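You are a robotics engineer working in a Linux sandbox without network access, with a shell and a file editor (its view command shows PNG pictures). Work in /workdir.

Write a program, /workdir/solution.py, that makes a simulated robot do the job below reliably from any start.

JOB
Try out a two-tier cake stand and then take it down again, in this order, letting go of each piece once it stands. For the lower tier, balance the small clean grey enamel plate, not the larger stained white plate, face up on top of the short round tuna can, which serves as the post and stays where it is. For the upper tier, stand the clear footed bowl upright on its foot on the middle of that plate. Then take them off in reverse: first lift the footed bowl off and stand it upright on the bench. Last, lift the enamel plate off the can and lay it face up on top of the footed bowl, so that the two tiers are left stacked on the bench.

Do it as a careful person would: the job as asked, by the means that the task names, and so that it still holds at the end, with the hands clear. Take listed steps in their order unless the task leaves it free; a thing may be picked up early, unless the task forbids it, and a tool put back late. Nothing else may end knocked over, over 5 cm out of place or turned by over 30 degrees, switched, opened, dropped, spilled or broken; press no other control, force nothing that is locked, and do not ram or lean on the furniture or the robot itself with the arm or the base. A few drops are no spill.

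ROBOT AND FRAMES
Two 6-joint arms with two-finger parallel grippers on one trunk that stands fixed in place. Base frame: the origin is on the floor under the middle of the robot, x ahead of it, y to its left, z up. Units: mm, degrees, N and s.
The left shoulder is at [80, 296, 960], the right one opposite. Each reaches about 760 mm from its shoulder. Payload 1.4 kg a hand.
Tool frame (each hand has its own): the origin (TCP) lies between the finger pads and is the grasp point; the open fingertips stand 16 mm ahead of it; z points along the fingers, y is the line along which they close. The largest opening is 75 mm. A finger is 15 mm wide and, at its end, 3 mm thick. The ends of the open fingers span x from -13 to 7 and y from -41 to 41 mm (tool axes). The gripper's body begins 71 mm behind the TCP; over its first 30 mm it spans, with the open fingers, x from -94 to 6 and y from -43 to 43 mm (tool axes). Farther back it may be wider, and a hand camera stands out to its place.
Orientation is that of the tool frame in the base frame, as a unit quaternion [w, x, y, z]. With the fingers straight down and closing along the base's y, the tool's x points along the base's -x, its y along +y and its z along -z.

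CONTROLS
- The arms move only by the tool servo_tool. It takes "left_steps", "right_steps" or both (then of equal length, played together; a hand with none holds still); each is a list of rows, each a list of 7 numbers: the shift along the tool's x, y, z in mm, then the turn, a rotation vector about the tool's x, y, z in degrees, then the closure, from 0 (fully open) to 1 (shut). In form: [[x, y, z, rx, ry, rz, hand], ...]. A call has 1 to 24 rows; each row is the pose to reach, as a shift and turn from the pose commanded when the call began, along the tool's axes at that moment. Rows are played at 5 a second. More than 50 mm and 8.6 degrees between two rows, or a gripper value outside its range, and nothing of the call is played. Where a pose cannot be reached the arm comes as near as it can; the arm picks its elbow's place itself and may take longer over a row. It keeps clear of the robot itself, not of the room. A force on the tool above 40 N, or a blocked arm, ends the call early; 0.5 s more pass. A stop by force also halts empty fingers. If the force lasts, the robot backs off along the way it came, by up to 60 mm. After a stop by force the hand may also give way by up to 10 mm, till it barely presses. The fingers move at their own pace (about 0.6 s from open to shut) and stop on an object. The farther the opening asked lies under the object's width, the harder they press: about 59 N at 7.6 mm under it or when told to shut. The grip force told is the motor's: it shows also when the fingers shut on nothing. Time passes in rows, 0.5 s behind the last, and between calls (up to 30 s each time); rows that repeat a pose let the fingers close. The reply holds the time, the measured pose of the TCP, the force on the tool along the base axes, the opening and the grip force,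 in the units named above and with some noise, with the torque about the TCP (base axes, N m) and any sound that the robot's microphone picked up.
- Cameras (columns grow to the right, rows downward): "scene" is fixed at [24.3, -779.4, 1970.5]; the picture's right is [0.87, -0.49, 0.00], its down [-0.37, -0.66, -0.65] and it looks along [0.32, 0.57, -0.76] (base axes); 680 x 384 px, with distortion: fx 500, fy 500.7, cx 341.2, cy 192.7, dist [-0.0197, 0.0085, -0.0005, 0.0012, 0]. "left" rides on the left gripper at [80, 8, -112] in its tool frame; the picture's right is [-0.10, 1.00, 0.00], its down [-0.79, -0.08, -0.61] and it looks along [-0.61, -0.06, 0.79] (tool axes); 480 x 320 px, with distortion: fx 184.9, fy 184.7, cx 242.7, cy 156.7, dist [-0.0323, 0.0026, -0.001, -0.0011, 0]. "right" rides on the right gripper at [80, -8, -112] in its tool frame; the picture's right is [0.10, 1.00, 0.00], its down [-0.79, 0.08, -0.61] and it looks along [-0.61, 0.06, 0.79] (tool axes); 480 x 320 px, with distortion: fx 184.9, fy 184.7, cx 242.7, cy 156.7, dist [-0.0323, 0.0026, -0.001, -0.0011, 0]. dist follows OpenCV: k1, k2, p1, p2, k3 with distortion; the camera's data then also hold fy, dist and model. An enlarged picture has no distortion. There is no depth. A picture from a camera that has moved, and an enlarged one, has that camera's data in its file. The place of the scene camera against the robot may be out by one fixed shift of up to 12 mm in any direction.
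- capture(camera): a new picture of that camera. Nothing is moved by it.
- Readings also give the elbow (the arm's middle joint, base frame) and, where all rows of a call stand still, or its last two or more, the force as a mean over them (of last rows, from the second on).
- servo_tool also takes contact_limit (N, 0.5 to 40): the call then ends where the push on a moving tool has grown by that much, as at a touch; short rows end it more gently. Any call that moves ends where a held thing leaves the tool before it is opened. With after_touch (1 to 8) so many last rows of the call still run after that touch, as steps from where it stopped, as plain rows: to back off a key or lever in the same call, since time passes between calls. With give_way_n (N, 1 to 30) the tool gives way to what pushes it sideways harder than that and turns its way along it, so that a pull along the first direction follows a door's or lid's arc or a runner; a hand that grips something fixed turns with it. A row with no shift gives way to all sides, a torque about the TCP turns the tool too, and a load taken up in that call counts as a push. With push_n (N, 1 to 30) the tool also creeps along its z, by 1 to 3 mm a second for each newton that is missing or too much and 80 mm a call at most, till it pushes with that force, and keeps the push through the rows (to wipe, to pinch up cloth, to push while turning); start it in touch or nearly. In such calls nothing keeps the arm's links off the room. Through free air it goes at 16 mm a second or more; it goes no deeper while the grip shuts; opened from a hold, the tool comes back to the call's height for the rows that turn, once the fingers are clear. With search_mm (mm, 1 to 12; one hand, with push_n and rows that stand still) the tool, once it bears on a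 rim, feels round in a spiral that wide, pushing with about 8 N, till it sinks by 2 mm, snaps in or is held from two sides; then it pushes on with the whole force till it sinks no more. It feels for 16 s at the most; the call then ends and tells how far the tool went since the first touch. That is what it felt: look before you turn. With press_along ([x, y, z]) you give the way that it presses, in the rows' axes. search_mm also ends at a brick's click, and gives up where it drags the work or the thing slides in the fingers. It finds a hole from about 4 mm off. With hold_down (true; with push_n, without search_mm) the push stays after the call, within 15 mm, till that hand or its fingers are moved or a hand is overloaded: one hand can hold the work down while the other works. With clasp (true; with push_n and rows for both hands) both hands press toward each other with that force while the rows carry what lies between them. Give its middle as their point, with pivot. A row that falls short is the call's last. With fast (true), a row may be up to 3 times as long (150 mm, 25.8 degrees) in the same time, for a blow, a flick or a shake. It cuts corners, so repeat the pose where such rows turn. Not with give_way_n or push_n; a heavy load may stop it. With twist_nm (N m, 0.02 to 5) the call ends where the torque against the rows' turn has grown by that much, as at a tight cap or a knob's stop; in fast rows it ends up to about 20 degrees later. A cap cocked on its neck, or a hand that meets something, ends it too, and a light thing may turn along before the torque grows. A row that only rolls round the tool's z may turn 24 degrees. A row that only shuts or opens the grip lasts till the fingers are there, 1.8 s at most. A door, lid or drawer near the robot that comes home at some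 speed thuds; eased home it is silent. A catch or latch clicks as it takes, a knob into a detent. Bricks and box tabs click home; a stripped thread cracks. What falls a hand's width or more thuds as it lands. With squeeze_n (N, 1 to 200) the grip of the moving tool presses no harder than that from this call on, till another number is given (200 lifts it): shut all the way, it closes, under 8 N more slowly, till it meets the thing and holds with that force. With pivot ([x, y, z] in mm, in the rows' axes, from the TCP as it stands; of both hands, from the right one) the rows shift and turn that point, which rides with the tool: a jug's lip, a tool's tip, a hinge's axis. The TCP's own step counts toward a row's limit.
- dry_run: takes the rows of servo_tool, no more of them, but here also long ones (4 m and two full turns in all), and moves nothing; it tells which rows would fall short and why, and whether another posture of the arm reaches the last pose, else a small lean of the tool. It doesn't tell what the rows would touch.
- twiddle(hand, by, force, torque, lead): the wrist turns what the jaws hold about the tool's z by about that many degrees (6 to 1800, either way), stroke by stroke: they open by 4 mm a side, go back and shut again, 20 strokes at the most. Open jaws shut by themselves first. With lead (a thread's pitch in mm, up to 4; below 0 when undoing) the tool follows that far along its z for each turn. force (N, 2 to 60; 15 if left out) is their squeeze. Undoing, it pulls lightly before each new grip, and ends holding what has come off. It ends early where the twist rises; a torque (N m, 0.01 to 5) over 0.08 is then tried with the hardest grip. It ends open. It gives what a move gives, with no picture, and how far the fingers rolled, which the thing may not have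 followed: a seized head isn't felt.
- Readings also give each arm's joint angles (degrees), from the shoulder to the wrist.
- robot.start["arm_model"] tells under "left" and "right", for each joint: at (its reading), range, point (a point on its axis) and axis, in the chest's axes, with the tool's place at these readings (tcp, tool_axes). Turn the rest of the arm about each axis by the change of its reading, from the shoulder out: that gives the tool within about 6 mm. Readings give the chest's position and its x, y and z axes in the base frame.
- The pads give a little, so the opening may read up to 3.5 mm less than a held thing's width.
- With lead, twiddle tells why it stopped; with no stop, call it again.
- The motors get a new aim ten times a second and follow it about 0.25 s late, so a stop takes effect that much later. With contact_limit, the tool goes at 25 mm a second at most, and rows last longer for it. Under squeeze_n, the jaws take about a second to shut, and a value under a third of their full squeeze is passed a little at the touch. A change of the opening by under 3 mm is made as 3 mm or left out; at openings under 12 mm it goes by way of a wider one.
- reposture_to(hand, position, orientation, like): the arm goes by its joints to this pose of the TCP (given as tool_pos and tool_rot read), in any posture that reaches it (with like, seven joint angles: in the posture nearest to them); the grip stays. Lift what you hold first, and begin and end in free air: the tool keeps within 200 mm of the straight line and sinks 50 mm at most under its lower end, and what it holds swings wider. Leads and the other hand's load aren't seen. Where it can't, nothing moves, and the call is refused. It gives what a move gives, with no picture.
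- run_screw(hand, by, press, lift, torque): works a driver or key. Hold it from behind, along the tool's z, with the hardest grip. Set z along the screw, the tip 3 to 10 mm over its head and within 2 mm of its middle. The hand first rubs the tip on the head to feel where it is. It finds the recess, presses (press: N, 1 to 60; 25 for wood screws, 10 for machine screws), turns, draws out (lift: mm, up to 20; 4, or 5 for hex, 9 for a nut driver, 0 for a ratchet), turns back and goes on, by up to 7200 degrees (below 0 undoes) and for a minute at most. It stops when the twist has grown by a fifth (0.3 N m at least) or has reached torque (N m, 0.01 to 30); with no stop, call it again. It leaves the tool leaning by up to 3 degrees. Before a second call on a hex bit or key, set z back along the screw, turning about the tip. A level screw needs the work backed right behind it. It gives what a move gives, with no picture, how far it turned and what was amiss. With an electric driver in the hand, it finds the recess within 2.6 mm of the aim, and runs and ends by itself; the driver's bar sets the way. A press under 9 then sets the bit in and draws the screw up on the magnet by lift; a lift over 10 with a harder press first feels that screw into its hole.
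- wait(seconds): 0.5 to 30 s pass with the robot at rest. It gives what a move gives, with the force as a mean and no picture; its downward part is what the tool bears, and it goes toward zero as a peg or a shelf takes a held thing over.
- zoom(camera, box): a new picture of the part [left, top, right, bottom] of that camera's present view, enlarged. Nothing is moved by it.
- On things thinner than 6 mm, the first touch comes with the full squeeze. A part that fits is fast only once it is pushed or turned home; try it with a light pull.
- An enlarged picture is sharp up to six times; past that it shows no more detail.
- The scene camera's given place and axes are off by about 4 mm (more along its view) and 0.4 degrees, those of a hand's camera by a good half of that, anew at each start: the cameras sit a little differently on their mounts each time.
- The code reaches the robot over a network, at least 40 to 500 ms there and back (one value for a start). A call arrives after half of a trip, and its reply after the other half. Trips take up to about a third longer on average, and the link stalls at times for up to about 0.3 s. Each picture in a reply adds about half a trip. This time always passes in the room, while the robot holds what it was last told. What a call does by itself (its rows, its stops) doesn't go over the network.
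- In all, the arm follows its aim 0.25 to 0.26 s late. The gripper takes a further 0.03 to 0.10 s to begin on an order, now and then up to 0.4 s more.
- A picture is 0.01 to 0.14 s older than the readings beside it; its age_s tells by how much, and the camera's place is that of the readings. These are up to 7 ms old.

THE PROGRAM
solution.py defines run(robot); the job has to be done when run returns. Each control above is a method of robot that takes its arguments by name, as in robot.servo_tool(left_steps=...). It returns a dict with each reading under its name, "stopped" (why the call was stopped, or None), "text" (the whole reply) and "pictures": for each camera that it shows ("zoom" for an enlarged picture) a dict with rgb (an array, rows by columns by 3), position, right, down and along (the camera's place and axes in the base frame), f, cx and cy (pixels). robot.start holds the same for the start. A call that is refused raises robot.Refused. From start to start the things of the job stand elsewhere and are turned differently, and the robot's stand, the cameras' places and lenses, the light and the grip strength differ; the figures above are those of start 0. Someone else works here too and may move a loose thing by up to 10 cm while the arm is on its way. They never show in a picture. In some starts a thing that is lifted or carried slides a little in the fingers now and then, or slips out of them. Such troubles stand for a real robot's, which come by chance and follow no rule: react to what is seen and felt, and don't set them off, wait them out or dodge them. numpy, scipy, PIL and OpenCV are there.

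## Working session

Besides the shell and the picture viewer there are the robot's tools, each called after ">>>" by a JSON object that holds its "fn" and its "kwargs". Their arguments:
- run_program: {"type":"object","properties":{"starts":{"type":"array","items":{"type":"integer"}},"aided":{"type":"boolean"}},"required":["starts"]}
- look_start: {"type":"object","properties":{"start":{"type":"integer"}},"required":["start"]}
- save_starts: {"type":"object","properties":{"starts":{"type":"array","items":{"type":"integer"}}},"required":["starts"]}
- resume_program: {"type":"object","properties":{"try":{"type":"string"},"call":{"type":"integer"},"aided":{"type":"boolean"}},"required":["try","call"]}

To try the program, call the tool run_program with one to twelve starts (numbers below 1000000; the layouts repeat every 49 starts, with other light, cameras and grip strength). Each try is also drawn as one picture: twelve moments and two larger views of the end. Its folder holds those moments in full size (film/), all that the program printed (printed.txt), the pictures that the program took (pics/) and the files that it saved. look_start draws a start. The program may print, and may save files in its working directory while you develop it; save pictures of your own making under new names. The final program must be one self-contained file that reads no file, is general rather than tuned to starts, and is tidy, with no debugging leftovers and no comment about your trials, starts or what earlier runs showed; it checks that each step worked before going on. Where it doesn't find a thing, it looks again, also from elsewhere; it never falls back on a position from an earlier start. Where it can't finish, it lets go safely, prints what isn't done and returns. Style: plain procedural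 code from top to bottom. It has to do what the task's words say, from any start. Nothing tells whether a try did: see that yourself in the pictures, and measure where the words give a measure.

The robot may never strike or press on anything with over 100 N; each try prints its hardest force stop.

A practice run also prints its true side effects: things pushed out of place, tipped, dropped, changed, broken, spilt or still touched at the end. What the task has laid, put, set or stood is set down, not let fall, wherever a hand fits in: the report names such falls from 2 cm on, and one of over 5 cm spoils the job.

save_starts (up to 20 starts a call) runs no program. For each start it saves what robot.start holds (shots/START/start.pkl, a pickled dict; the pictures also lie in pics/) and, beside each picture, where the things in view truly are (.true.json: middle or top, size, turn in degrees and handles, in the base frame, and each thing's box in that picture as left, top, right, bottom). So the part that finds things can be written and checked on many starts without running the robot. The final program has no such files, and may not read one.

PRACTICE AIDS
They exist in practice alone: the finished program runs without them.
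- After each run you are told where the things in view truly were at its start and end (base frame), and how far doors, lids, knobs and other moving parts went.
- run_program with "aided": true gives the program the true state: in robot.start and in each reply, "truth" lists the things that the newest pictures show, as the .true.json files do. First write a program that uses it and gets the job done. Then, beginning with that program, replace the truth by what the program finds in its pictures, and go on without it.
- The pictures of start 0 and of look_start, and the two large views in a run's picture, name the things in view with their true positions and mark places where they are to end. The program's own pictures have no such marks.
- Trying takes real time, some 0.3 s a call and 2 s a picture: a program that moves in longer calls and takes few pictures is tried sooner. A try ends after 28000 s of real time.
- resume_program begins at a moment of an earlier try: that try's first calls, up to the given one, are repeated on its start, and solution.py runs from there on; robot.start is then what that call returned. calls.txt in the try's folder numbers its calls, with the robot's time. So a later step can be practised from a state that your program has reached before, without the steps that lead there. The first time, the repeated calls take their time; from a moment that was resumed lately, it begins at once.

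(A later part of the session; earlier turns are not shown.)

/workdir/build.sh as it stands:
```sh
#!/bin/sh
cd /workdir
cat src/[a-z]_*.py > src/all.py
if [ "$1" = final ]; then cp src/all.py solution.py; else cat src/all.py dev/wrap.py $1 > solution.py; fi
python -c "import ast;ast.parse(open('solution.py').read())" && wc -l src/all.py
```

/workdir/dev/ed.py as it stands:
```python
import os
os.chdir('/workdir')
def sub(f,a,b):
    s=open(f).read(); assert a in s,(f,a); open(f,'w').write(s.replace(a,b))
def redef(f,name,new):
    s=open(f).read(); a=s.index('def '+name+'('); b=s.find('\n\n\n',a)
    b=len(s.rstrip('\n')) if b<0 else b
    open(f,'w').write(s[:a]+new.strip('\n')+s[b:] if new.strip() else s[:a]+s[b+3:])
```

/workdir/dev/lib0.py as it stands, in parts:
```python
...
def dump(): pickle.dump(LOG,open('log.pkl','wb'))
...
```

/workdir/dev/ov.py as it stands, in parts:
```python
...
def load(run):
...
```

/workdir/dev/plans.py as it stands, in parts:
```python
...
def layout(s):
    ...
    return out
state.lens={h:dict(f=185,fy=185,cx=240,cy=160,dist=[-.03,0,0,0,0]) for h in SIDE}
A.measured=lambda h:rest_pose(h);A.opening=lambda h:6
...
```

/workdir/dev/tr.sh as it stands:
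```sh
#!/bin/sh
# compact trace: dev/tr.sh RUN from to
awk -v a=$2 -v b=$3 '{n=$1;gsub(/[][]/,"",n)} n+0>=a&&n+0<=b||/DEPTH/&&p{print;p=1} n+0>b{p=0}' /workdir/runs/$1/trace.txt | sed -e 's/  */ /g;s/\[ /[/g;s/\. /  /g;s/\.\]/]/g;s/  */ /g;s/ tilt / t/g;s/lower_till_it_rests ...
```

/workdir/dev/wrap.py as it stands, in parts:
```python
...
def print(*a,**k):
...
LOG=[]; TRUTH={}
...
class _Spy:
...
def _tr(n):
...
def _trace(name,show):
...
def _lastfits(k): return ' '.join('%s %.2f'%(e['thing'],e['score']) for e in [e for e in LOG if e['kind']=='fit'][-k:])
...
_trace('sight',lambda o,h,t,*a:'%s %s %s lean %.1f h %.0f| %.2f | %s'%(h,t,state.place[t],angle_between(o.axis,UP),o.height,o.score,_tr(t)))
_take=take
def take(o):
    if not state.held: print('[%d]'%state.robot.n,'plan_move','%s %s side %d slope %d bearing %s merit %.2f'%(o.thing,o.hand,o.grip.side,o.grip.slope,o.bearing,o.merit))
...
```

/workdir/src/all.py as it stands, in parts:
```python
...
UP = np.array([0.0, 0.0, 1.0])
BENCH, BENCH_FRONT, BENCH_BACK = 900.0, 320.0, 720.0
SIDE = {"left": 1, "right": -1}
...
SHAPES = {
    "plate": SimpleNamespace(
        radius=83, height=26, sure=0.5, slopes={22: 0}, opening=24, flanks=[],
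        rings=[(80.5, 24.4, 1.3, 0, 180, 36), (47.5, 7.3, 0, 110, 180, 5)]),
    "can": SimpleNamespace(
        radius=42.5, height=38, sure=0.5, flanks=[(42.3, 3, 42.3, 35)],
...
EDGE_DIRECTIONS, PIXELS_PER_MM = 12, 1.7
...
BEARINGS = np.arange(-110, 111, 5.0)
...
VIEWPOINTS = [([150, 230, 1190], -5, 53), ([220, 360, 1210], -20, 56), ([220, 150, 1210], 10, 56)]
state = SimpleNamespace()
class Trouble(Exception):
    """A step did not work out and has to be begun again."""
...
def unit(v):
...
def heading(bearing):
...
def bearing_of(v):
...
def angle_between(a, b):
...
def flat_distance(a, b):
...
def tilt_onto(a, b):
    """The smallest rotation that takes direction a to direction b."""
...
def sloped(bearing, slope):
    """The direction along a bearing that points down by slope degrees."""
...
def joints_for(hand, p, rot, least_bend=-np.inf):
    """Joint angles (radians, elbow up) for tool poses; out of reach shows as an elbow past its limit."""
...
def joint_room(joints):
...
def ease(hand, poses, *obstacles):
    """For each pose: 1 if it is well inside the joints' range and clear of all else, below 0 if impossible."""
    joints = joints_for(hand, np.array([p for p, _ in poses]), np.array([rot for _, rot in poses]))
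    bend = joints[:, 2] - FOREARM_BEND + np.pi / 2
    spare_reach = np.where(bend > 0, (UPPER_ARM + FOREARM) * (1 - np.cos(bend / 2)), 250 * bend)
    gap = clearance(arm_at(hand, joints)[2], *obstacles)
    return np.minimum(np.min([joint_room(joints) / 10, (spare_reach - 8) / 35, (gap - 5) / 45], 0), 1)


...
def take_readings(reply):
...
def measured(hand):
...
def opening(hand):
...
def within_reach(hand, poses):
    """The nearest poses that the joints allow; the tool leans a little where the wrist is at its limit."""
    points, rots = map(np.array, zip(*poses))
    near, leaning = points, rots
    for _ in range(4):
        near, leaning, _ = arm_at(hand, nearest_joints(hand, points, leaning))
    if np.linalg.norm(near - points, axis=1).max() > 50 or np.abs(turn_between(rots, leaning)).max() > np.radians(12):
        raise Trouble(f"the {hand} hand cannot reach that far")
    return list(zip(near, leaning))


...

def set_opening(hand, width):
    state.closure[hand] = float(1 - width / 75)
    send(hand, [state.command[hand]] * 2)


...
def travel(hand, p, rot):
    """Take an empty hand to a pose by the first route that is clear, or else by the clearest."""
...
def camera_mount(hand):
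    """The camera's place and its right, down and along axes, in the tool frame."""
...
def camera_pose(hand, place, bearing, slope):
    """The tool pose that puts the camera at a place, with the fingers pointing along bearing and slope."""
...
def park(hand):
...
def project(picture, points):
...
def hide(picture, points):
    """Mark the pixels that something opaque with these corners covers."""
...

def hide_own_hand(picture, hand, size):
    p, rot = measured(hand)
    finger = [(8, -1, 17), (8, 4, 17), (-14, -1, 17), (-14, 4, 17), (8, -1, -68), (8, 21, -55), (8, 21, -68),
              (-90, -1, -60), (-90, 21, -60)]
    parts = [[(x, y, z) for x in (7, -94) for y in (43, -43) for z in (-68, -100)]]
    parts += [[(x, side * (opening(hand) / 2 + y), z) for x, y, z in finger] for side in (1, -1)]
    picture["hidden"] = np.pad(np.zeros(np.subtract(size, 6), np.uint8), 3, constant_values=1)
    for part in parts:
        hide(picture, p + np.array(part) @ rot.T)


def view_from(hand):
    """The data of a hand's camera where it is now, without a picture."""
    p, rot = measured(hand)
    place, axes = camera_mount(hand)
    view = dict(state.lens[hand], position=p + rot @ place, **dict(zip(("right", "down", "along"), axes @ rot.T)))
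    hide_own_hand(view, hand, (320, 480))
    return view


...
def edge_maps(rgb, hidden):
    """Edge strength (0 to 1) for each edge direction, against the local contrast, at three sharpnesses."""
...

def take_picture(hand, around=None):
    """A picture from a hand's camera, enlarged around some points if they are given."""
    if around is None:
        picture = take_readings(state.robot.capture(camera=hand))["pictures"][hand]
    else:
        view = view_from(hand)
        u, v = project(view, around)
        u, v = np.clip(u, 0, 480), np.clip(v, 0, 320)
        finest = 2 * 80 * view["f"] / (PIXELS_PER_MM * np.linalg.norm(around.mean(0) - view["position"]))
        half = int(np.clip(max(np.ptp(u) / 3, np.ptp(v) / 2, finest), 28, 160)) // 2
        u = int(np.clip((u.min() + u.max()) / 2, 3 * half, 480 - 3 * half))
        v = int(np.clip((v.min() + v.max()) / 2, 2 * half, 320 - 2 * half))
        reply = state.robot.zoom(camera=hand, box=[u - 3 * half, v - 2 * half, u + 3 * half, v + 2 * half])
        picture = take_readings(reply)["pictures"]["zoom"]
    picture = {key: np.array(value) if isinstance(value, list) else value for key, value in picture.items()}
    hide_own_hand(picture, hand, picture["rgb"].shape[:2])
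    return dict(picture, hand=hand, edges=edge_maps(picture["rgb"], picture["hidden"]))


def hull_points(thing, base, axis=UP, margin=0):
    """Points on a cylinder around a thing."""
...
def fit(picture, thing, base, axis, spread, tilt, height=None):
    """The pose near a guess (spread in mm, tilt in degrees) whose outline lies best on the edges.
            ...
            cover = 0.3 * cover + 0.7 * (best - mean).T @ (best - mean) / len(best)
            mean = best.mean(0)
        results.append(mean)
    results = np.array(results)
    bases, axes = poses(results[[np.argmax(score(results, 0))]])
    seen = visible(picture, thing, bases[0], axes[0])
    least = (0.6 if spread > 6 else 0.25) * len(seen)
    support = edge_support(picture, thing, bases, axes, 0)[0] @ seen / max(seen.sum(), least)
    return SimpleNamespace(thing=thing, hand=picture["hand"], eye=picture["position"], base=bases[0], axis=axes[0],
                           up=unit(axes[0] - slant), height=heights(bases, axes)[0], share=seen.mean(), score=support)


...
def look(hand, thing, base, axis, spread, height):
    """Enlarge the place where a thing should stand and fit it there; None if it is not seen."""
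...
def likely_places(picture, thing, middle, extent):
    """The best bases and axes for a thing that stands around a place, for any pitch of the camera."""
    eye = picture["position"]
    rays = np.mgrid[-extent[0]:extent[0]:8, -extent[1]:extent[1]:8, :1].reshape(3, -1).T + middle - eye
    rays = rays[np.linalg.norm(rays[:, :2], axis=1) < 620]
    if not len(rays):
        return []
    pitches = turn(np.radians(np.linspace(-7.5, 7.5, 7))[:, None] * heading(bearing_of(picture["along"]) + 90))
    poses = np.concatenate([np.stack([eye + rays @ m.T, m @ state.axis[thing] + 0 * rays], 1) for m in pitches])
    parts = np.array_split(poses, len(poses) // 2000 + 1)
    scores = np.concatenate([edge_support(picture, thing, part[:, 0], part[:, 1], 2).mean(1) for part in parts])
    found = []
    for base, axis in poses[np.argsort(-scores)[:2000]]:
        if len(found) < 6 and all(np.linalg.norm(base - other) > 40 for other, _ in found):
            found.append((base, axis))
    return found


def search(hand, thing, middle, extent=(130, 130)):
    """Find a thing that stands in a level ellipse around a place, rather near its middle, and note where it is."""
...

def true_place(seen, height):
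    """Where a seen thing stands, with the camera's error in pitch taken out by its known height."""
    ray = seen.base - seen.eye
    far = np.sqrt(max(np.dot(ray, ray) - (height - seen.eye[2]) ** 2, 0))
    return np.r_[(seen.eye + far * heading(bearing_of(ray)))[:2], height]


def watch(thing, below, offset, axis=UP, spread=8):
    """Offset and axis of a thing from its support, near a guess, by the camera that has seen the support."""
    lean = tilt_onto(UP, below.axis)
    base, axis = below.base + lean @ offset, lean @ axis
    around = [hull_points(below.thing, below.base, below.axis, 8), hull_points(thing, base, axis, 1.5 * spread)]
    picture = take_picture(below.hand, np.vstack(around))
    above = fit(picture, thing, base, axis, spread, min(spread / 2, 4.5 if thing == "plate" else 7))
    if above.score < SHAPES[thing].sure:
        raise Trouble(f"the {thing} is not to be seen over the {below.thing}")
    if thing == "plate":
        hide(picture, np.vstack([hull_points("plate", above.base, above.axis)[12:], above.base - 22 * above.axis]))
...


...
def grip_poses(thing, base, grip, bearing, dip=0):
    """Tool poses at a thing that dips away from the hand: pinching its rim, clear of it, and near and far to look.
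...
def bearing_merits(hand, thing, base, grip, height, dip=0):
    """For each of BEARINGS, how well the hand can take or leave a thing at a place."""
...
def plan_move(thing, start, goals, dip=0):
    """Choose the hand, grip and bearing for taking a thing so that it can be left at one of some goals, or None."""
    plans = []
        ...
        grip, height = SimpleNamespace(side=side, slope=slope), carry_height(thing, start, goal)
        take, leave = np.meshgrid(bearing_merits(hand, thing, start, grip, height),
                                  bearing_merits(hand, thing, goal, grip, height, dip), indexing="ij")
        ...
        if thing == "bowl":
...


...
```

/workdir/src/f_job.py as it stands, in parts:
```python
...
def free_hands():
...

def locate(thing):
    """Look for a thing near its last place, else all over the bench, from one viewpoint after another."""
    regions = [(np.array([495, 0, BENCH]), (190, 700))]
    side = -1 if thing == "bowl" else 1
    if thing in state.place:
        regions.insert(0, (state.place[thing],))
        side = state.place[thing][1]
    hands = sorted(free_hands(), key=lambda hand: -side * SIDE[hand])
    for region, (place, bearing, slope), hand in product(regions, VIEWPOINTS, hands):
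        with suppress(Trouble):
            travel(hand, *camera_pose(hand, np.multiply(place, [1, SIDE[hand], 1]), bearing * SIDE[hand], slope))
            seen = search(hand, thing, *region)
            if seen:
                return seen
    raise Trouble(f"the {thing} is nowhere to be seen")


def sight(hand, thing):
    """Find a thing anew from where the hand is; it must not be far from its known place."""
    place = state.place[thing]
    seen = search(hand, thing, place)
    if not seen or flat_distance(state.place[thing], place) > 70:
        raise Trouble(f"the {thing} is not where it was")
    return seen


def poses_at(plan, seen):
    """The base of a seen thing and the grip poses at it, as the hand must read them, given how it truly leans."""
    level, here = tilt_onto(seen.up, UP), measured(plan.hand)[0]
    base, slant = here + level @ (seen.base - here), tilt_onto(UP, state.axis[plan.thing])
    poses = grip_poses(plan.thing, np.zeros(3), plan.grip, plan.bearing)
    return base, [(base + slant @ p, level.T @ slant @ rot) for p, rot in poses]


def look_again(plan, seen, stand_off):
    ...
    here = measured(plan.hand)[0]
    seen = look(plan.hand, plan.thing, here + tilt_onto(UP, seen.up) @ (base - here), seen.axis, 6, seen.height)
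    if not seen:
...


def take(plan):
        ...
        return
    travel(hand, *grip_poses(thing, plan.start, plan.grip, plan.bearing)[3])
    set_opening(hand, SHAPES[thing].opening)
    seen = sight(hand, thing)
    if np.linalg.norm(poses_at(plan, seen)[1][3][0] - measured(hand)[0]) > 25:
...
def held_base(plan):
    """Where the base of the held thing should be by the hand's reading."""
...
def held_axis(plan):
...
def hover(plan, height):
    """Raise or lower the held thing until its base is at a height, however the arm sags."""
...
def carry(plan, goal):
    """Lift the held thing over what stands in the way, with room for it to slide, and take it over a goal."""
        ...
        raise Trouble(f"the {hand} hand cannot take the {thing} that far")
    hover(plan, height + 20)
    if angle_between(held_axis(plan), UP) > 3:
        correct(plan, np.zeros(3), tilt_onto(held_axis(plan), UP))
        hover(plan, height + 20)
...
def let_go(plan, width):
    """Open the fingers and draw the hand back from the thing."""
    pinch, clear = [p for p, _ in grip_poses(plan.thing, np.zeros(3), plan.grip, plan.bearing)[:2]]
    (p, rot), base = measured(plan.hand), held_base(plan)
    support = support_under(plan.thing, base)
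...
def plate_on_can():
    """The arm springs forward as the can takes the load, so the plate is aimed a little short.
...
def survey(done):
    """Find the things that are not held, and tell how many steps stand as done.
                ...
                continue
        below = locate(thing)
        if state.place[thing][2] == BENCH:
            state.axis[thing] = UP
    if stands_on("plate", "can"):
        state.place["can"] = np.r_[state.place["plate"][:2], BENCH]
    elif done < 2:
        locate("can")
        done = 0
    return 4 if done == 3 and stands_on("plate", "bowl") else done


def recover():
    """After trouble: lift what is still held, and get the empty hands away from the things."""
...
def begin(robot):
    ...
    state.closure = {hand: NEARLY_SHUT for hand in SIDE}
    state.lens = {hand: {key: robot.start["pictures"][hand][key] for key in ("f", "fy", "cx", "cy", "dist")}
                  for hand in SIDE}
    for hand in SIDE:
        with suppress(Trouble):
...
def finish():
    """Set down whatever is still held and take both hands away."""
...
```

View /workdir/view/z.png

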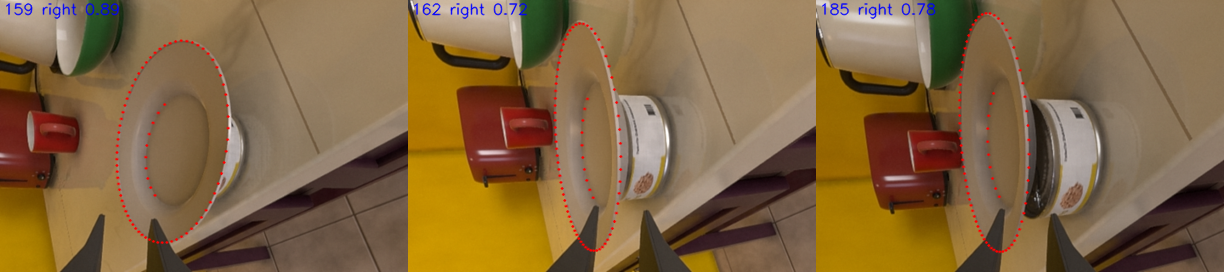

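```bash
cd /workdir; sed -n 1,42p src/b_kin.py; grep -n "dip\|opening" src/[e-f]_*.py; python - <<'E'
import pickle
s=pickle.load(open('shots/14/start.pkl','rb'))
print({k:(v if k!='rgb' else v.shape) for k,v in s['pictures']['scene'].items()})
import glob,numpy as np
P=np.array([pickle.load(open(f,'rb'))['pictures']['scene']['position'] for f in glob.glob('shots/*/start.pkl')]);print(P.min(0),P.max(0))
E
```

```text
# ---------------------------------------------------------------- geometry and kinematics

def unit(v):
    v = np.asarray(v, float)
    return v / np.linalg.norm(v, axis=-1, keepdims=True)


def heading(bearing):
    return np.array([np.cos(np.radians(bearing)), np.sin(np.radians(bearing)), 0.0])


def bearing_of(v):
    return np.degrees(np.arctan2(v[1], v[0]))


def angle_between(a, b):
    return np.degrees(np.arccos(np.clip(np.dot(a, b), -1, 1)))


def flat_distance(a, b):
    return np.hypot(*(a - b)[:2])


def turn(vector):
    return Rotation.from_rotvec(vector).as_matrix()


def turn_between(start, end):
    return Rotation.from_matrix(end @ np.swapaxes(start, -1, -2)).as_rotvec()


def tilt_onto(a, b):
    """The smallest rotation that takes direction a to direction b."""
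    axis = np.cross(a, b)
    return turn(axis * np.radians(angle_between(a, b)) / max(np.linalg.norm(axis), 1e-9))


def tool_axes(z, y):
    z = unit(z)
    y = unit(y - z * np.dot(y, z))
    return np.column_stack([np.cross(y, z), y, z])

src/e_plan.py:3:def grip_poses(thing, base, grip, bearing, dip=0):
src/e_plan.py:4:    """Tool poses at a thing that dips away from the hand: pinching its rim, clear of it, and near and far to look.
src/e_plan.py:23:    lean = tilt_onto(UP, sloped(bearing, dip - 90))
src/e_plan.py:35:def bearing_merits(hand, thing, base, grip, height, dip=0):
src/e_plan.py:39:        poses += grip_poses(thing, base, grip, bearing, dip)[:2 if dip else 4]
src/e_plan.py:40:        poses += grip_poses(thing, np.r_[base[:2], height], grip, bearing, dip)[:1]
src/e_plan.py:43:    if dip:
src/e_plan.py:48:def plan_move(thing, start, goals, dip=0):
src/e_plan.py:54:                                  bearing_merits(hand, thing, goal, grip, height, dip), indexing="ij")
src/e_plan.py:65:                                         thing=thing, start=start, goal=goal, dip=dip, troubles=0))
src/e_plan.py:87:    plan.goal, plan.dip = spots[np.argmax(merits)], 0
src/e_plan.py:91:def plan_relay(thing, goal, dip):
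src/e_plan.py:93:    onward = [plan_move(thing, spot, [goal], dip) for spot in free_spots(thing)]
src/e_plan.py:111:    work = [state.command[plan.hand], *grip_poses(plan.thing, plan.goal, plan.grip, plan.bearing, plan.dip)[1::-1]]
src/e_plan.py:137:        merits += 6 * np.minimum(np.minimum(to_eye[:, 2], to_eye @ sloped(plan.bearing, plan.dip - 90)) - 0.3, 0)
src/f_job.py:59:    set_opening(hand, SHAPES[thing].opening)
src/f_job.py:70:        set_opening(hand, 0)
src/f_job.py:71:        if opening(hand) < 14:
src/f_job.py:73:        set_opening(hand, SHAPES[thing].opening)
src/f_job.py:81:    return 1 < opening(hand) < 14
src/f_job.py:112:    merits = bearing_merits(hand, thing, goal, plan.grip, height, plan.dip) - 0.001 * np.abs(BEARINGS - plan.bearing)
src/f_job.py:160:    set_opening(plan.hand, width)
src/f_job.py:163:    glide(plan.hand, p + tilt_onto(UP, sloped(plan.bearing, plan.dip - 90)) @ (clear - pinch), rot, 12)
src/f_job.py:175:    let_go(plan, SHAPES[plan.thing].opening)
src/f_job.py:178:def bring_over(thing, support, dip=0):
src/f_job.py:181:    plan = state.held or plan_move(thing, state.place[thing], [goal], dip)
src/f_job.py:183:        merit, relay = plan_relay(thing, goal, dip)
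src/f_job.py:267:    """Turn the dipped plate to a bearing and lower it until it lodges in the mouth of the bowl."""
src/f_job.py:268:    swing, dipped = turn(np.radians(bearing - plan.bearing) * UP), sloped(bearing, DIP - 90)
src/f_job.py:269:    aim = 168 * UP - PLATE_TOP * dipped - 2 * heading(bearing)
src/f_job.py:275:        offset, axis = watch("plate", plan.below, aim + 6 * UP, dipped)
src/f_job.py:276:    align(plan, offset, axis, aim, dipped, 2.5)
src/f_job.py:278:    return watch("plate", plan.below, 148 * UP - PLATE_TOP * dipped, sloped(bearing, DIP - 93))
src/f_job.py:289:    first, dipped = plan.bearing, sloped(plan.bearing, DIP - 90)
src/f_job.py:290:    offset, axis = align(plan, offset, axis, 195 * UP - PLATE_TOP * dipped, dipped, 5)
src/f_job.py:308:    set_opening(plan.hand, 0)
src/f_job.py:356:            let_go(plan, SHAPES[plan.thing].opening)
{'position': array([ 260.8, -146.5, 1961.5]), 'right': array([ 0.6454, -0.7639,  0.    ]), 'down': array([-0.7493, -0.633 , -0.1947]), 'along': array([ 0.1487,  0.1256, -0.9809]), 'f': 407.6, 'cx': 341.2, 'cy': 192.7, 'fy': 408.2, 'dist': array([-0.0197,  0.0085, -0.0005,  0.0012,  0.    ]), 'model': 'radial', 'age_s': 0.11, 'rgb': (384, 680, 3)}
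[ -755.9 -1389.9  1498.3] [ 758.4  929.1 2274.1]
```

```bash
cd /workdir; python - <<'E'
import sys; sys.path.insert(0,'/workdir/dev')
from plans import *
import pickle
out=[]
for s in range(60):
    try: pic=pickle.load(open(f'shots/{s}/start.pkl','rb'))['pictures']['scene']
    except Exception: continue
    c=layout(s).get('can')
    if c is None: continue
    d=c-pic['position'];u,v=project(pic,c[None])
    out.append('%d:b%.0f s%.0f d%.0f %.2f (%.0f,%.0f)'%(s,bearing_of(d),90-angle_between(-unit(d),UP),np.linalg.norm(d),pic['f']/np.linalg.norm(d),u[0],v[0]))
print(' | '.join(out))
E
```

```text
0:b62 s51 d1375 0.36 (333,207) | 1:b-8 s49 d798 0.38 (392,212) | 2:b74 s73 d1122 0.33 (324,167) | 3:b57 s86 d1076 0.43 (321,200) | 4:b5 s74 d1066 0.47 (326,214) | 5:b-63 s51 d1327 0.36 (343,233) | 6:b-32 s75 d1426 0.35 (321,173) | 7:b63 s44 d1072 0.47 (366,251) | 8:b20 s73 d1099 0.46 (286,213) | 9:b50 s63 d1158 0.44 (397,198) | 10:b-50 s50 d1015 0.38 (311,230) | 11:b25 s74 d1078 0.47 (334,224) | 12:b29 s73 d1108 0.39 (368,136) | 13:b-72 s84 d1113 0.42 (303,231) | 14:b44 s76 d1094 0.37 (335,173) | 15:b-101 s74 d1115 0.33 (350,200) | 16:b-89 s74 d1094 0.40 (289,242) | 17:b-150 s87 d1097 0.38 (338,223) | 18:b-145 s81 d1113 0.35 (346,243) | 19:b75 s45 d1784 0.28 (345,237) | 20:b46 s77 d1095 0.39 (400,209) | 21:b140 s78 d1112 0.39 (385,240) | 22:b-95 s83 d1117 0.38 (312,259) | 23:b-18 s83 d1118 0.33 (299,230) | 24:b66 s42 d1029 0.34 (338,202) | 25:b125 s76 d1108 0.35 (374,236) | 26:b32 s42 d1047 0.44 (414,233) | 27:b146 s75 d1090 0.39 (370,253) | 28:b63 s40 d1079 0.33 (354,187) | 29:b64 s56 d1434 0.34 (363,194) | 30:b86 s83 d1126 0.35 (375,243) | 31:b-104 s79 d1082 0.39 (306,255) | 32:b34 s54 d1014 0.39 (350,222) | 33:b-65 s52 d1013 0.41 (303,270) | 34:b41 s52 d1078 0.47 (337,220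) | 35:b52 s83 d1196 0.34 (387,220) | 36:b-57 s73 d1082 0.36 (333,217) | 37:b-26 s74 d1063 0.43 (334,203) | 38:b-63 s55 d1086 0.30 (322,192) | 39:b48 s57 d1400 0.36 (347,207) | 40:b72 s80 d1068 0.36 (388,240) | 41:b64 s43 d997 0.35 (345,213) | 42:b10 s75 d1083 0.47 (330,204) | 43:b90 s75 d1128 0.33 (355,176) | 44:b-44 s60 d1038 0.42 (297,234) | 45:b90 s59 d1420 0.36 (351,224) | 46:b-28 s83 d1108 0.36 (302,239) | 47:b64 s45 d1092 0.33 (367,181) | 48:b50 s75 d1081 0.44 (395,206) | 49:b82 s38 d1004 0.50 (332,261) | 50:b57 s57 d1419 0.33 (381,208) | 51:b-81 s81 d1073 0.34 (342,245) | 52:b162 s76 d1084 0.39 (356,203) | 53:b158 s75 d1091 0.40 (359,213) | 54:b-75 s48 d971 0.34 (343,226) | 55:b119 s83 d1069 0.33 (359,235) | 56:b38 s57 d1109 0.34 (362,168) | 57:b-169 s79 d1103 0.34 (370,243) | 58:b61 s64 d1508 0.33 (386,206) | 59:b-33 s26 d1700 0.30 (309,233)
```

```bash
cd /workdir; cp -r src /tmp/src_before_lean; cat > /tmp/e.py <<'E'
exec(open('dev/ed.py').read())
D,P,J,K='src/d_see.py','src/e_plan.py','src/f_job.py','src/b_kin.py'
redef(D,'hide_own_hand','''
def mark_hidden(picture, camera, size):
    """Mark the edge of a picture as hidden, and the hand that the camera rides on."""
    picture["hidden"] = np.pad(np.zeros(np.subtract(size, 6), np.uint8), 3, constant_values=1)
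    if camera in SIDE:
        p, rot = measured(camera)
        finger = [(8, -1, 17), (8, 4, 17), (-14, -1, 17), (-14, 4, 17), (8, -1, -68), (8, 21, -55), (8, 21, -68),
                  (-90, -1, -60), (-90, 21, -60)]
        parts = [[(x, y, z) for x in (7, -94) for y in (43, -43) for z in (-68, -100)]]
        parts += [[(x, side * (opening(camera) / 2 + y), z) for x, y, z in finger] for side in (1, -1)]
        for part in parts:
            hide(picture, p + np.array(part) @ rot.T)
''')
redef(D,'view_from','''
def view_from(camera):
    """The data of a camera where it is now."""
    view = dict(state.robot.start["pictures"][camera])
    if camera in SIDE:
        p, rot = measured(camera)
        place, axes = camera_mount(camera)
        view.update(zip(("right", "down", "along"), axes @ rot.T), position=p + rot @ place)
    mark_hidden(view, camera, view["rgb"].shape[:2])
    return view
''')
redef(D,'take_picture','''
def take_picture(camera, around=None):
    """A picture with its edges, enlarged around some points if they are given."""
    if around is None:
        picture = take_readings(state.robot.capture(camera=camera))["pictures"][camera]
    else:
        view = view_from(camera)
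        rows, columns = view["hidden"].shape
        u, v = project(view, around)
        u, v = np.clip(u, 0, columns), np.clip(v, 0, rows)
        finest = 2 * 80 * view["f"] / (PIXELS_PER_MM * np.linalg.norm(around.mean(0) - view["position"]))
        half = int(np.clip(max(np.ptp(u) / 3, np.ptp(v) / 2, finest), 28, 160)) // 2
        u = int(np.clip((u.min() + u.max()) / 2, 3 * half, columns - 3 * half))
        v = int(np.clip((v.min() + v.max()) / 2, 2 * half, rows - 2 * half))
        reply = state.robot.zoom(camera=camera, box=[u - 3 * half, v - 2 * half, u + 3 * half, v + 2 * half])
        picture = take_readings(reply)["pictures"]["zoom"]
    picture = {key: np.array(value) if isinstance(value, list) else value for key, value in picture.items()}
    mark_hidden(picture, camera, picture["rgb"].shape[:2])
    return dict(picture, camera=camera, edges=edge_maps(picture["rgb"], picture["hidden"]))
''')
sub(D,'''    return SimpleNamespace(thing=thing, hand=picture["hand"], eye=picture["position"], base=bases[0], axis=axes[0],
''','''    return SimpleNamespace(thing=thing, camera=picture["camera"], eye=picture["position"], base=bases[0], axis=axes[0],
''')
sub(D,'take_picture(below.hand,','take_picture(below.camera,')
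sub(D,'''    parts = np.array_split(poses, len(poses) // 2000 + 1)
    scores''','''    return best_poses(picture, thing, poses, 40)


def best_poses(picture, thing, poses, apart):
    """Of many bases and axes, the few that lie best on the edges and are some way apart."""
    parts = np.array_split(poses, len(poses) // 2000 + 1)
    scores''')
sub(D,'np.linalg.norm(base - other) > 40 for','np.linalg.norm(base - other) > apart for')
sub(D,'''def true_place(''','''def search_leaning_plate():
    """A plate that has slid off the can leans on it, which only the scene camera is high enough to see well."""
    can = state.place["can"]
    picture = take_picture("scene", hull_points("plate", can, UP, 130))
    offsets = np.mgrid[-136:137:7, -136:137:7, :1].reshape(3, -1).T
    poses = [np.stack([can + offsets + 50 * np.sin(tilt) * UP, np.cos(tilt) * UP + np.sin(tilt) * unit(offsets)], 1)
             for tilt in np.radians(np.arange(4, 40, 4))]
    guesses = [fit(picture, "plate", *pose, 8, 5) for pose in best_poses(picture, "plate", np.vstack(poses), 20)]
    seen = max(guesses, key=lambda guess: guess.score)
    if seen.score > SHAPES["plate"].sure:
        state.place["plate"] = true_place(seen, BENCH + 50 * np.hypot(*seen.axis[:2]))
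        state.axis["plate"] = seen.axis
        return seen


def true_place(''')
sub(J,'''    state.lens = {hand: {key: robot.start["pictures"][hand][key] for key in ("f", "fy", "cx", "cy", "dist")}
                  for hand in SIDE}
''','')
redef(J,'locate','''
def locate(thing):
    """Look for a thing near its last place, else all over the bench, from one viewpoint after another."""
    regions = [(UP, np.array([495, 0, BENCH]), (190, 700))]
    side = -1 if thing == "bowl" else 1
    if thing in state.place:
        regions.insert(0, (state.axis[thing], state.place[thing]))
        side = state.place[thing][1]
    hands = sorted(free_hands(), key=lambda hand: -side * SIDE[hand])
    for (axis, *region), (place, bearing, slope), hand in product(regions, VIEWPOINTS, hands):
        state.axis[thing] = axis
        with suppress(Trouble):
            travel(hand, *camera_pose(hand, np.multiply(place, [1, SIDE[hand], 1]), bearing * SIDE[hand], slope))
            seen = search(hand, thing, *region)
            if seen:
                return seen
    if thing == "plate" and "can" in state.place:
        for hand in hands:
            park(hand)
        seen = search_leaning_plate()
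        if seen:
            return seen
    raise Trouble(f"the {thing} is nowhere to be seen")
''')
redef(J,'poses_at','''
def poses_at(plan, seen):
    """The base of a seen thing and the grip poses at it, as the hand must read them, given how it truly leans."""
    level, here = tilt_onto(seen.up, UP), measured(plan.hand)[0]
    base = here + level @ (seen.base - here)
    poses = grip_poses(plan.thing, base, plan.grip, plan.bearing, state.axis[plan.thing])
    return base, [(p, level.T @ rot) for p, rot in poses]
''')
sub(J,'''    seen = look(plan.hand, plan.thing, here + tilt_onto''','''    seen = look(plan.hand, plan.thing, here + tilt_onto''')
sub(J,'''    travel(hand, *grip_poses(thing, plan.start, plan.grip, plan.bearing)[3])
    set_opening(hand, SHAPES[thing].opening)
''','''    (pinch, _), _, _, far = grip_poses(thing, plan.start, plan.grip, plan.bearing, state.axis[thing])
    width = SHAPES[thing].opening if pinch[2] < BENCH + 40 else 45
    travel(hand, *far)
    set_opening(hand, width)
''')
sub(J,'''            break
        set_opening(hand, SHAPES[thing].opening)
''','''            break
        set_opening(hand, width)
''')
sub(J,'''    hover(plan, height + 20)
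    if angle_between(held_axis(plan), UP) > 3:
''','''    leaning = angle_between(held_axis(plan), UP) > 10
    hover(plan, min(held_base(plan)[2] + 55, height + 20) if leaning else height + 20)
    if angle_between(held_axis(plan), UP) > 3:
''')
sub(J,'''        below = locate(thing)
        if state.place[thing][2] == BENCH:
            state.axis[thing] = UP
''','''        below = locate(thing)
''')
sub(J,'''    elif done < 2:
        locate("can")
        done = 0
''','''    elif done < 2:
        if angle_between(state.axis["plate"], UP) < 3:
            locate("can")
        done = 0
''')
sub(P,'''def grip_poses(thing, base, grip, bearing, dip=0):
    """Tool poses at a thing that dips away from the hand: pinching its rim, clear of it, and near and far to look.
''','''def grip_poses(thing, base, grip, bearing, axis=UP):
    """Tool poses at a thing: pinching its rim, clear of it, and near and far to look at it.
''')
sub(P,'lean = tilt_onto(UP, sloped(bearing, dip - 90))','lean = tilt_onto(UP, axis)')
sub(P,'''def bearing_merits(hand, thing, base, grip, height, dip=0):
    """For each of BEARINGS, how well the hand can take or leave a thing at a place."""
    poses = []
    for bearing in BEARINGS:
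        poses += grip_poses(thing, base, grip, bearing, dip)[:2 if dip else 4]
        poses += grip_poses(thing, np.r_[base[:2], height], grip, bearing, dip)[:1]
''','''def bearing_merits(hand, thing, base, grip, height, dip=0, axis=UP):
    """For each of BEARINGS, how well the hand can take a thing as it stands, or leave it dipped away from the hand."""
    poses = []
    for bearing in BEARINGS:
        dipped = sloped(bearing, dip - 90)
        poses += grip_poses(thing, base, grip, bearing, dipped if dip else axis)[:2 if dip else 4]
        poses += grip_poses(thing, np.r_[base[:2], height], grip, bearing, dipped)[:1]
''')
sub(P,'bearing_merits(hand, thing, start, grip, height),','bearing_merits(hand, thing, start, grip, height, axis=state.axis[thing]),')
sub(P,'''    work = [state.command[plan.hand], *grip_poses(plan.thing, plan.goal, plan.grip, plan.bearing, plan.dip)[1::-1]]
''','''    dipped = sloped(plan.bearing, plan.dip - 90)
    work = [state.command[plan.hand], *grip_poses(plan.thing, plan.goal, plan.grip, plan.bearing, dipped)[1::-1]]
''')
sub(P,'to_eye @ sloped(plan.bearing, plan.dip - 90))','to_eye @ dipped)')
sub(J,'''    pinch, clear = [p for p, _ in grip_poses(plan.thing, np.zeros(3), plan.grip, plan.bearing)[:2]]
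''','''    dipped = sloped(plan.bearing, plan.dip - 90)
    pinch, clear = [p for p, _ in grip_poses(plan.thing, np.zeros(3), plan.grip, plan.bearing, dipped)[:2]]
''')
sub(J,'p + tilt_onto(UP, sloped(plan.bearing, plan.dip - 90)) @ (clear - pinch), rot','p + clear - pinch, rot')
sub(K,'''    joints = joints_for(hand, np.array([p for p, _ in poses]), np.array([rot for _, rot in poses]))
''','''    points, rots = map(np.array, zip(*poses))
    joints = joints_for(hand, points, rots)
''')
sub(K,'''    return np.minimum(np.min([joint_room(joints) / 10, (spare_reach - 8) / 35, (gap - 5) / 45], 0), 1)''',
'''    shares = [joint_room(joints) / 10, (spare_reach - 8) / 35, (gap - 5) / 45, (points[:, 2] - BENCH - 20) / 5]
    return np.minimum(np.min(shares, 0), 1)''')
E
python /tmp/e.py && ./build.sh; awk 'length>120' src/all.py; grep -n "lens\|hide_own\|\.hand\b" src/d_see.py src/e_plan.py | head -20
```

```text
1217 src/all.py
src/e_plan.py:86:    merits = [min(bearing_merits(plan.hand, thing, spot, plan.grip, BENCH + 60).max(), 0.4)
src/e_plan.py:110:    hand, high = OTHER[plan.hand], plan.hover
src/e_plan.py:113:    work = [state.command[plan.hand], *grip_poses(plan.thing, plan.goal, plan.grip, plan.bearing, dipped)[1::-1]]
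src/e_plan.py:114:    busy = [balls_of(plan.hand, pose) for pose in work]
```

```bash
cd /workdir; python - <<'E'
s=open('dev/plans.py').read()
s=s.replace("state.lens={h:dict(f=185,fy=185,cx=240,cy=160,dist=[-.03,0,0,0,0]) for h in SIDE}","state.axis=dict.fromkeys(SHAPES,UP);state.robot=SimpleNamespace(start={'pictures':{h:dict(f=185,fy=185,cx=240,cy=160,dist=[-.03,0,0,0,0],rgb=np.zeros((320,480,3))) for h in SIDE}})")
open('dev/plans.py','w').write(s)
s=open('dev/wrap.py').read()
s=s.replace("_take=take\n","""_trace('search_leaning_plate',lambda o:'%s %s axis %s tilt %.0f | %s | %s'%(o and round(o.score,2),state.place['plate'],state.axis['plate']*100,angle_between(state.axis['plate'],UP),_lastfits(6),_tr('plate')))
_take=take
""")
open('dev/wrap.py','w').write(s)
E
cat > dev/x3.py <<'E'
def run(robot):
    robot=_Spy(robot)
    try:
        begin(robot); recover(); survey(0)
        rng=np.random.default_rng(int(abs(robot.start['pictures']['scene']['position'][0])*10))
        b,d=rng.uniform(0,360),rng.uniform(55,100)
        while flat_distance(state.place['can']+d*heading(b),state.place['bowl'])<190: b=rng.uniform(0,360)
        builtins.print('lean bearing %.0f d %.0f'%(b,d))
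        can=np.r_[TRUTH['can']['centre'][:2],900.]
        plan=plan_move('plate',state.place['plate'],[can+38*UP+d*heading(b)]); take(plan); carry(plan,plan.goal)
        hover(plan,950); let_go(plan,60); state.place['plate']=state.place['can']+38*UP
        for _ in range(4):
            try:
                recover(); survey(0); plate_on_can(); break
            except Trouble: pass
        finish()
    except Exception: builtins.print(traceback.format_exc())
    t=open('trace.txt').read().split('\n'); builtins.print('\n'.join(' '.join(l.split())[:170] for l in t if 'leaning' in l or 'plan_move' in l or 'take w' in l or 'sight' in l and 'plate [' in l))
    pickle.dump(LOG,open('log.pkl','wb'))
E
./build.sh dev/x3.py
```

```text
1217 src/all.py
```

>>> {"fn": "run_program", "kwargs": {"starts": [0,1,14,28], "aided": true}}

```text
start 0: the program ran to its end; ended at 426 s after 313 calls; force stops 0; side effects: enamel plate tipped; enamel plate on the floor; enamel plate was dropped, not set down; picture: runs/047_start0/film.png
truly, at the start (base frame, mm): enamel plate middle [454.0, 226.0, 913.0], turned -85.0 degrees; can of tuna middle [429.0, -18.0, 919.0], turned -30.0 degrees; footed trifle bowl middle [465.0, -284.0, 978.0], turned -39.0 degrees; tiled bench top [760.0, 20.0, 900.0], turned -90.0 degrees; cutlery drawer middle [586.0, -305.0, 746.0], slid to 0.1 (shut 0.0, open 380.0); towel drawer middle [586.0, 345.0, 746.0], slid to 0.0 (shut 0.0, open 380.0); mug middle [700.0, 320.0, 947.0], turned -120.0 degrees; mug middle [710.0, -280.0, 947.0], turned 110.0 degrees; cereal bowl middle [720.0, 100.0, 934.0], turned -90.0 degrees
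truly, at the end (base frame, mm): enamel plate middle [241.0, 71.0, 48.0], turned 166.0 degrees; can of tuna middle [429.0, -18.0, 919.0], turned -30.0 degrees; footed trifle bowl middle [465.0, -284.0, 978.0], turned -39.0 degrees; tiled bench top [760.0, 20.0, 900.0], turned -90.0 degrees
truly, parts that move: cutlery drawer slides from 0 (shut) to 380 (open) mm: 0.1 at the start, 0.1 to 0.1 on the way, 0.1 at the end; towel drawer slides from 0 (shut) to 380 (open) mm: 0 at the start, 0 to 0 on the way, 0 at the end
lean bearing 169 d 95
[107] TROUBLE in survey/locate : the plate is nowhere to be seen
[176] TROUBLE in survey/locate : the plate is nowhere to be seen
[245] TROUBLE in survey/locate : the plate is nowhere to be seen
[313] TROUBLE in survey/locate : the plate is nowhere to be seen
[12] plan_move plate right side -1 slope 22 bearing 35.0 merit 1.55
[18] sight right plate [451.8 225.5 900. ] lean 2.1 h 898| 0.82 | plate c[454. 226. 913.] t0 z900.0
[26] take w 3.7
[107] search_leaning_plate None [446.2 -10.2 938. ] axis [ 0. 0. 100.] tilt 0 | plate 0.25 plate 0.23 plate 0.23 plate 0.24 plate 0.21 plate 0.35 | plate c[238. 70. 49.] 
[176] search_leaning_plate None [446.2 -10.2 938. ] axis [ 0. 0. 100.] tilt 0 | plate 0.26 plate 0.22 plate 0.26 plate 0.22 plate 0.20 plate 0.35 | plate c[239. 70. 49.] 
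[245] search_leaning_plate None [446.2 -10.2 938. ] axis [ 0. 0. 100.] tilt 0 | plate 0.25 plate 0.23 plate 0.23 plate 0.24 plate 0.21 plate 0.35 | plate c[240. 70. 48.] 
[313] search_leaning_plate None [446.2 -10.2 938. ] axis [ 0. 0. 100.] tilt 0 | plate 0.25 plate 0.22 plate 0.23 plate 0.28 plate 0.22 plate 0.20 | plate c[241. 71. 48.]

start 1: the program ran to its end; ended at 205 s after 114 calls; force stops 0; side effects: trifle bowl was dragged, not carried; picture: runs/047_start1/film.png
truly, at the start (base frame, mm): enamel plate middle [522.0, 282.0, 913.0], turned 1.0 degrees; can of tuna middle [567.0, -61.0, 919.0], turned -28.0 degrees; footed trifle bowl middle [510.0, -250.0, 978.0], turned -90.0 degrees; tiled bench top [760.0, 20.0, 900.0], turned -90.0 degrees; towel drawer middle [586.0, 345.0, 746.0], slid to 0.0 (shut 0.0, open 380.0); cutlery drawer middle [586.0, -305.0, 746.0], slid to 0.1 (shut 0.0, open 380.0); mug middle [700.0, 320.0, 947.0], turned -120.0 degrees; mug middle [710.0, -280.0, 947.0], turned 110.0 degrees
truly, at the end (base frame, mm): enamel plate middle [572.0, -61.0, 951.0], turned -31.0 degrees; can of tuna middle [567.0, -61.0, 919.0], turned -28.0 degrees; footed trifle bowl middle [572.0, -323.0, 978.0], turned -94.0 degrees; tiled bench top [760.0, 20.0, 900.0], turned -90.0 degrees
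truly, parts that move: towel drawer slides from 0 (shut) to 380 (open) mm: 0 at the start, 0 to 0 on the way, 0 at the end; cutlery drawer slides from 0 (shut) to 380 (open) mm: 0.1 at the start, 0.1 to 0.1 on the way, 0.1 at the end; toaster browning dial turns from 0 (shut) to 250 (open) degrees: 100 at the start, 100 to 100 on the way, 100 at the end; kettle lid turns from 0 (shut) to 82 (open) degrees: -0 at the start, -0 to -0 on the way, -0 at the end; kitchen scale tare button slides from 0 (shut) to 2 (open) mm: -0 at the start, -0 to -0 on the way, -0 at the end
lean bearing 41 d 82
[68] TROUBLE in plate_on_can/sight : the can is not where it was
[12] plan_move plate left side -1 slope 22 bearing -15.0 merit 1.54
[17] sight left plate [516.3 278.7 900. ] lean 1.5 h 903| 0.84 | plate c[522. 282. 913.] t0 z900.0
[25] take w 4.2
[45] plan_move plate left side 1 slope 22 bearing -30.0 merit 1.59
[50] sight left plate [625.1 -8.4 938. ] lean 5.2 h 955| 0.82 | plate c[632. -12. 956.] t7 z933.0
[58] take w 4.0
[77] take w 4.0

start 14: the program ran to its end; ended at 268 s after 130 calls; force stops 0; side effects: none; picture: runs/047_start14/film.png
truly, at the start (base frame, mm): enamel plate middle [483.0, 247.0, 913.0], turned -100.0 degrees; can of tuna middle [452.0, 37.0, 919.0], turned 33.0 degrees; footed trifle bowl middle [476.0, -272.0, 978.0], turned -5.0 degrees; tiled bench top [760.0, 20.0, 900.0], turned -90.0 degrees; towel drawer middle [586.0, 345.0, 746.0], slid to 0.0 (shut 0.0, open 380.0); cutlery drawer middle [586.0, -305.0, 746.0], slid to 0.1 (shut 0.0, open 380.0); mug middle [700.0, 320.0, 947.0], turned -120.0 degrees; mug middle [710.0, -280.0, 947.0], turned 110.0 degrees
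truly, at the end (base frame, mm): enamel plate middle [464.0, 112.0, 934.0], turned -105.0 degrees; can of tuna middle [452.0, 37.0, 919.0], turned 33.0 degrees; footed trifle bowl middle [476.0, -272.0, 978.0], turned -5.0 degrees; tiled bench top [760.0, 20.0, 900.0], turned -90.0 degrees
truly, parts that move: towel drawer slides from 0 (shut) to 380 (open) mm: 0 at the start, 0 to 0 on the way, 0 at the end; cutlery drawer slides from 0 (shut) to 380 (open) mm: 0.1 at the start, 0.1 to 0.1 on the way, 0.1 at the end; toaster browning dial turns from 0 (shut) to 250 (open) degrees: 100 at the start, 100 to 100 on the way, 100 at the end
lean bearing 78 d 62
[48] TROUBLE in plate_on_can/take/sight : the plate is not where it was
[94] TROUBLE in plate_on_can/take/sight : the plate is not where it was
[111] TROUBLE in plate_on_can/take/sight : the plate is not where it was
[128] TROUBLE in plate_on_can/take/sight : the plate is not where it was
[12] plan_move plate left side -1 slope 22 bearing -20.0 merit 1.50
[17] sight left plate [489.5 241.7 900. ] lean 3.0 h 898| 0.84 | plate c[483. 247. 913.] t0 z900.0
[25] take w 3.6
[40] plan_move plate right side 1 slope 22 bearing 45.0 merit 1.53
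[88] plan_move plate right side 1 slope 22 bearing 45.0 merit 1.50
[103] plan_move plate right side 1 slope 22 bearing 45.0 merit 1.53
[120] plan_move plate right side 1 slope 22 bearing 45.0 merit 1.53

start 28: the program ran to its end; ended at 350 s after 216 calls; force stops 0; side effects: none; picture: runs/047_start28/film.png
truly, at the start (base frame, mm): enamel plate middle [513.0, 242.0, 913.0], turned -17.0 degrees; can of tuna middle [544.0, 35.0, 919.0], turned -49.0 degrees; footed trifle bowl middle [466.0, -215.0, 978.0], turned -43.0 degrees; tiled bench top [760.0, 70.0, 900.0], turned -90.0 degrees; towel drawer middle [586.0, 395.0, 746.0], slid to 0.0 (shut 0.0, open 380.0); cutlery drawer middle [586.0, -255.0, 746.0], slid to 0.1 (shut 0.0, open 380.0); mug middle [700.0, 370.0, 947.0], turned -120.0 degrees; cereal bowl middle [720.0, 150.0, 934.0], turned -90.0 degrees; mug middle [710.0, -230.0, 947.0], turned 110.0 degrees
truly, at the end (base frame, mm): enamel plate middle [532.0, 57.0, 951.0], turned -46.0 degrees; can of tuna middle [531.0, 60.0, 919.0], turned -27.0 degrees; footed trifle bowl middle [466.0, -215.0, 978.0], turned -43.0 degrees; tiled bench top [760.0, 70.0, 900.0], turned -90.0 degrees
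truly, parts that move: towel drawer slides from 0 (shut) to 380 (open) mm: 0 at the start, 0 to 0 on the way, 0 at the end; cutlery drawer slides from 0 (shut) to 380 (open) mm: 0.1 at the start, 0.1 to 0.1 on the way, 0.1 at the end; toaster browning dial turns from 0 (shut) to 250 (open) degrees: 100 at the start, 100 to 100 on the way, 100 at the end; kettle lid turns from 0 (shut) to 82 (open) degrees: -0 at the start, -0 to -0 on the way, -0 at the end; kitchen scale tare button slides from 0 (shut) to 2 (open) mm: -0 at the start, -0 to -0 on the way, -0 at the end
lean bearing 322 d 86
[61] TROUBLE in plate_on_can/take : the left hand does not get to the rim of the plate
[87] TROUBLE in plate_on_can/take : the left hand does not get to the rim of the plate
[12] plan_move plate left side -1 slope 22 bearing -65.0 merit 0.77
[17] sight left plate [506.5 259.4 900. ] lean 4.8 h 898| 0.81 | plate c[513. 242. 913.] t0 z900.0
[28] take w 3.7
[45] plan_move plate left side 1 slope 22 bearing -30.0 merit 1.58
[50] sight left plate [627.3 -45. 938. ] lean 8.6 h 963| 0.80 | plate c[632. -32. 922.] t11 z886.0
[74] plan_move plate left side 1 slope 22 bearing -35.0 merit 1.55
[79] sight left plate [633.6 -51. 938. ] lean 6.6 h 944| 0.76 | plate c[636. -36. 920.] t9 z889.0
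[164] plan_move plate left side 1 slope 22 bearing -10.0 merit 0.45
[169] sight left plate [624.1 -45.2 900. ] lean 5.6 h 892| 0.79 | plate c[642. -39. 916.] t3 z897.0
[177] take w 3.4
```

```bash
cd /workdir; dev/tr.sh 047_start1 1 120 | grep -v "watch \["; python - <<'E'
import pickle
L=pickle.load(open('runs/047_start1/log.pkl','rb'));last=None
for e in L:
    if e['kind']=='pic' and 'bowl' in e['truth']:
        c=e['truth']['bowl']['centre']
        if c!=last: print(e['n'],c); last=c
E
grep -ho "lean [0-9.]*" runs/04[0-26]*/trace.txt runs/045*/trace.txt | awk '{print $2}' | sort -n | tail -8 | tr '\n' ' '; ls runs | grep "_start1$"
```

```text
[7] locate plate [521.1 272.9 900 ] h898 0.86 p.86 | plate c[522 282 913] t0 z900.0
[9] locate can [567.5 -64.6 900 ] h899 0.69 | c.69 | can c[567 -61 919] t0 z900.0
[12] locate bowl [501.1 -239.7 900 ] h901 0.51 b.51 | bowl c[510 -250 978] t0 z900.0
[12] plan_move plate left side -1 slope 22 bearing -15.0 merit 1.54
[17] sight left plate [516.3 278.7 900 ] lean 1.5 h 903| 0.84 | plate c[522 282 913] t0 z900.0
[20] look_again 0.78 lean 0.8 h 902
[25] take w 4.2
[28] carry w 3.8 bearing -40
[38] locate bowl [500.8 -239.4 900 ] h901 0.52 b.52 | bowl c[510 -250 978] t0 z900.0
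[45] locate plate [632.9 -12.2 938 ] h942 0.75 p.75 | plate c[632 -12 956] t7 z933.0
[45] plan_move plate left side 1 slope 22 bearing -30.0 merit 1.59
[50] sight left plate [625.1 -8.4 938 ] lean 5.2 h 955| 0.82 | plate c[632 -12 956] t7 z933.0
[53] look_again 0.74 lean 5.1 h 952
[58] take w 4.0
[63] carry w 4.0 bearing -30
[65] plan_watch right bearing 30 slope 29 dist 360
[68] TROUBLE in plate_on_can/sight : the can is not where it was
[74] locate bowl [500.4 -239.1 900 ] h901 0.51 b.51 | bowl c[510 -250 978] t0 z900.0
[76] locate can [563.1 -56.4 900 ] h897 0.71 | c.71 | can c[567 -61 919] t0 z900.0
[77] take w 4.0
[80] carry w 4.0 bearing -35
[82] plan_watch right bearing 30 slope 29 dist 360
[85] sight right can [563.6 -61.1 900 ] lean 4.2 h 899| 0.71 | can c[567 -61 919] t0 z900.0
[106] lower z 963.4 cmd 960.9
6 [510.0, -250.0, 978.0]
84 [572.0, -323.0, 978.0]
8.1 8.2 8.8 8.8 9.2 10.1 11.8 12.0 002_start1
024_start1
026_start1
028_start1
029_start1
030_start1
031_start1
047_start1
```

```bash
cd /workdir; grep -E "lean (9|1[0-9])\." runs/04[0-26]*/trace.txt runs/045*/trace.txt runs/039*/trace.txt | sed -e 's/  */ /g' | cut -c1-190; for r in 029 030 031; do python - <<E
import pickle
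try:
  L=pickle.load(open('runs/${r}_start1/log.pkl','rb'));last=None;o=[]
  for e in L:
    if e['kind']=='pic' and 'bowl' in e['truth']:
        c=e['truth']['bowl']['centre']
        if c!=last: o.append((e['n'],c)); last=c
  print(o[:4])
except Exception as x: print(x)
E
done
```

```text
runs/042_start39/trace.txt:[105] sight right bowl [434.6 -60.9 952. ] lean 10.1 h 962| 0.56 | bowl c[ 446. -69. 1031.] t3 z947.0
runs/042_start39/trace.txt:[108] look_again 0.58 lean 9.2 h 968
runs/046_start96/trace.txt:[20] sight left plate [456.4 303.9 900. ] lean 12.0 h 882| 0.79 | plate c[463. 290. 913.] t0 z900.0
runs/046_start96/trace.txt:[23] look_again 0.71 lean 11.8 h 882
runs/039_start47/trace.txt:[17] sight left plate [466.9 307.7 900. ] lean 12.2 h 876| 0.82 | plate c[463. 290. 913.] t0 z900.0
runs/039_start47/trace.txt:[20] look_again 0.73 lean 12.1 h 878
runs/039_start47/trace.txt:[150] sight left bowl [588.9 130.4 952. ] lean 9.3 h 947| 0.56 | bowl c[ 573. 112. 1031.] t1 z952.0
runs/039_start47/trace.txt:[153] look_again 0.55 lean 10.0 h 958
[(6, [510.0, -250.0, 978.0]), (79, [574.0, -62.0, 1096.0])]
[(6, [510.0, -250.0, 978.0]), (57, [459.0, -316.0, 978.0]), (88, [576.0, -82.0, 1087.0]), (93, [570.0, -56.0, 1046.0])]
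[(6, [510.0, -250.0, 978.0]), (91, [579.0, -81.0, 1074.0]), (92, [579.0, -81.0, 1075.0]), (96, [568.0, -61.0, 1049.0])]
```

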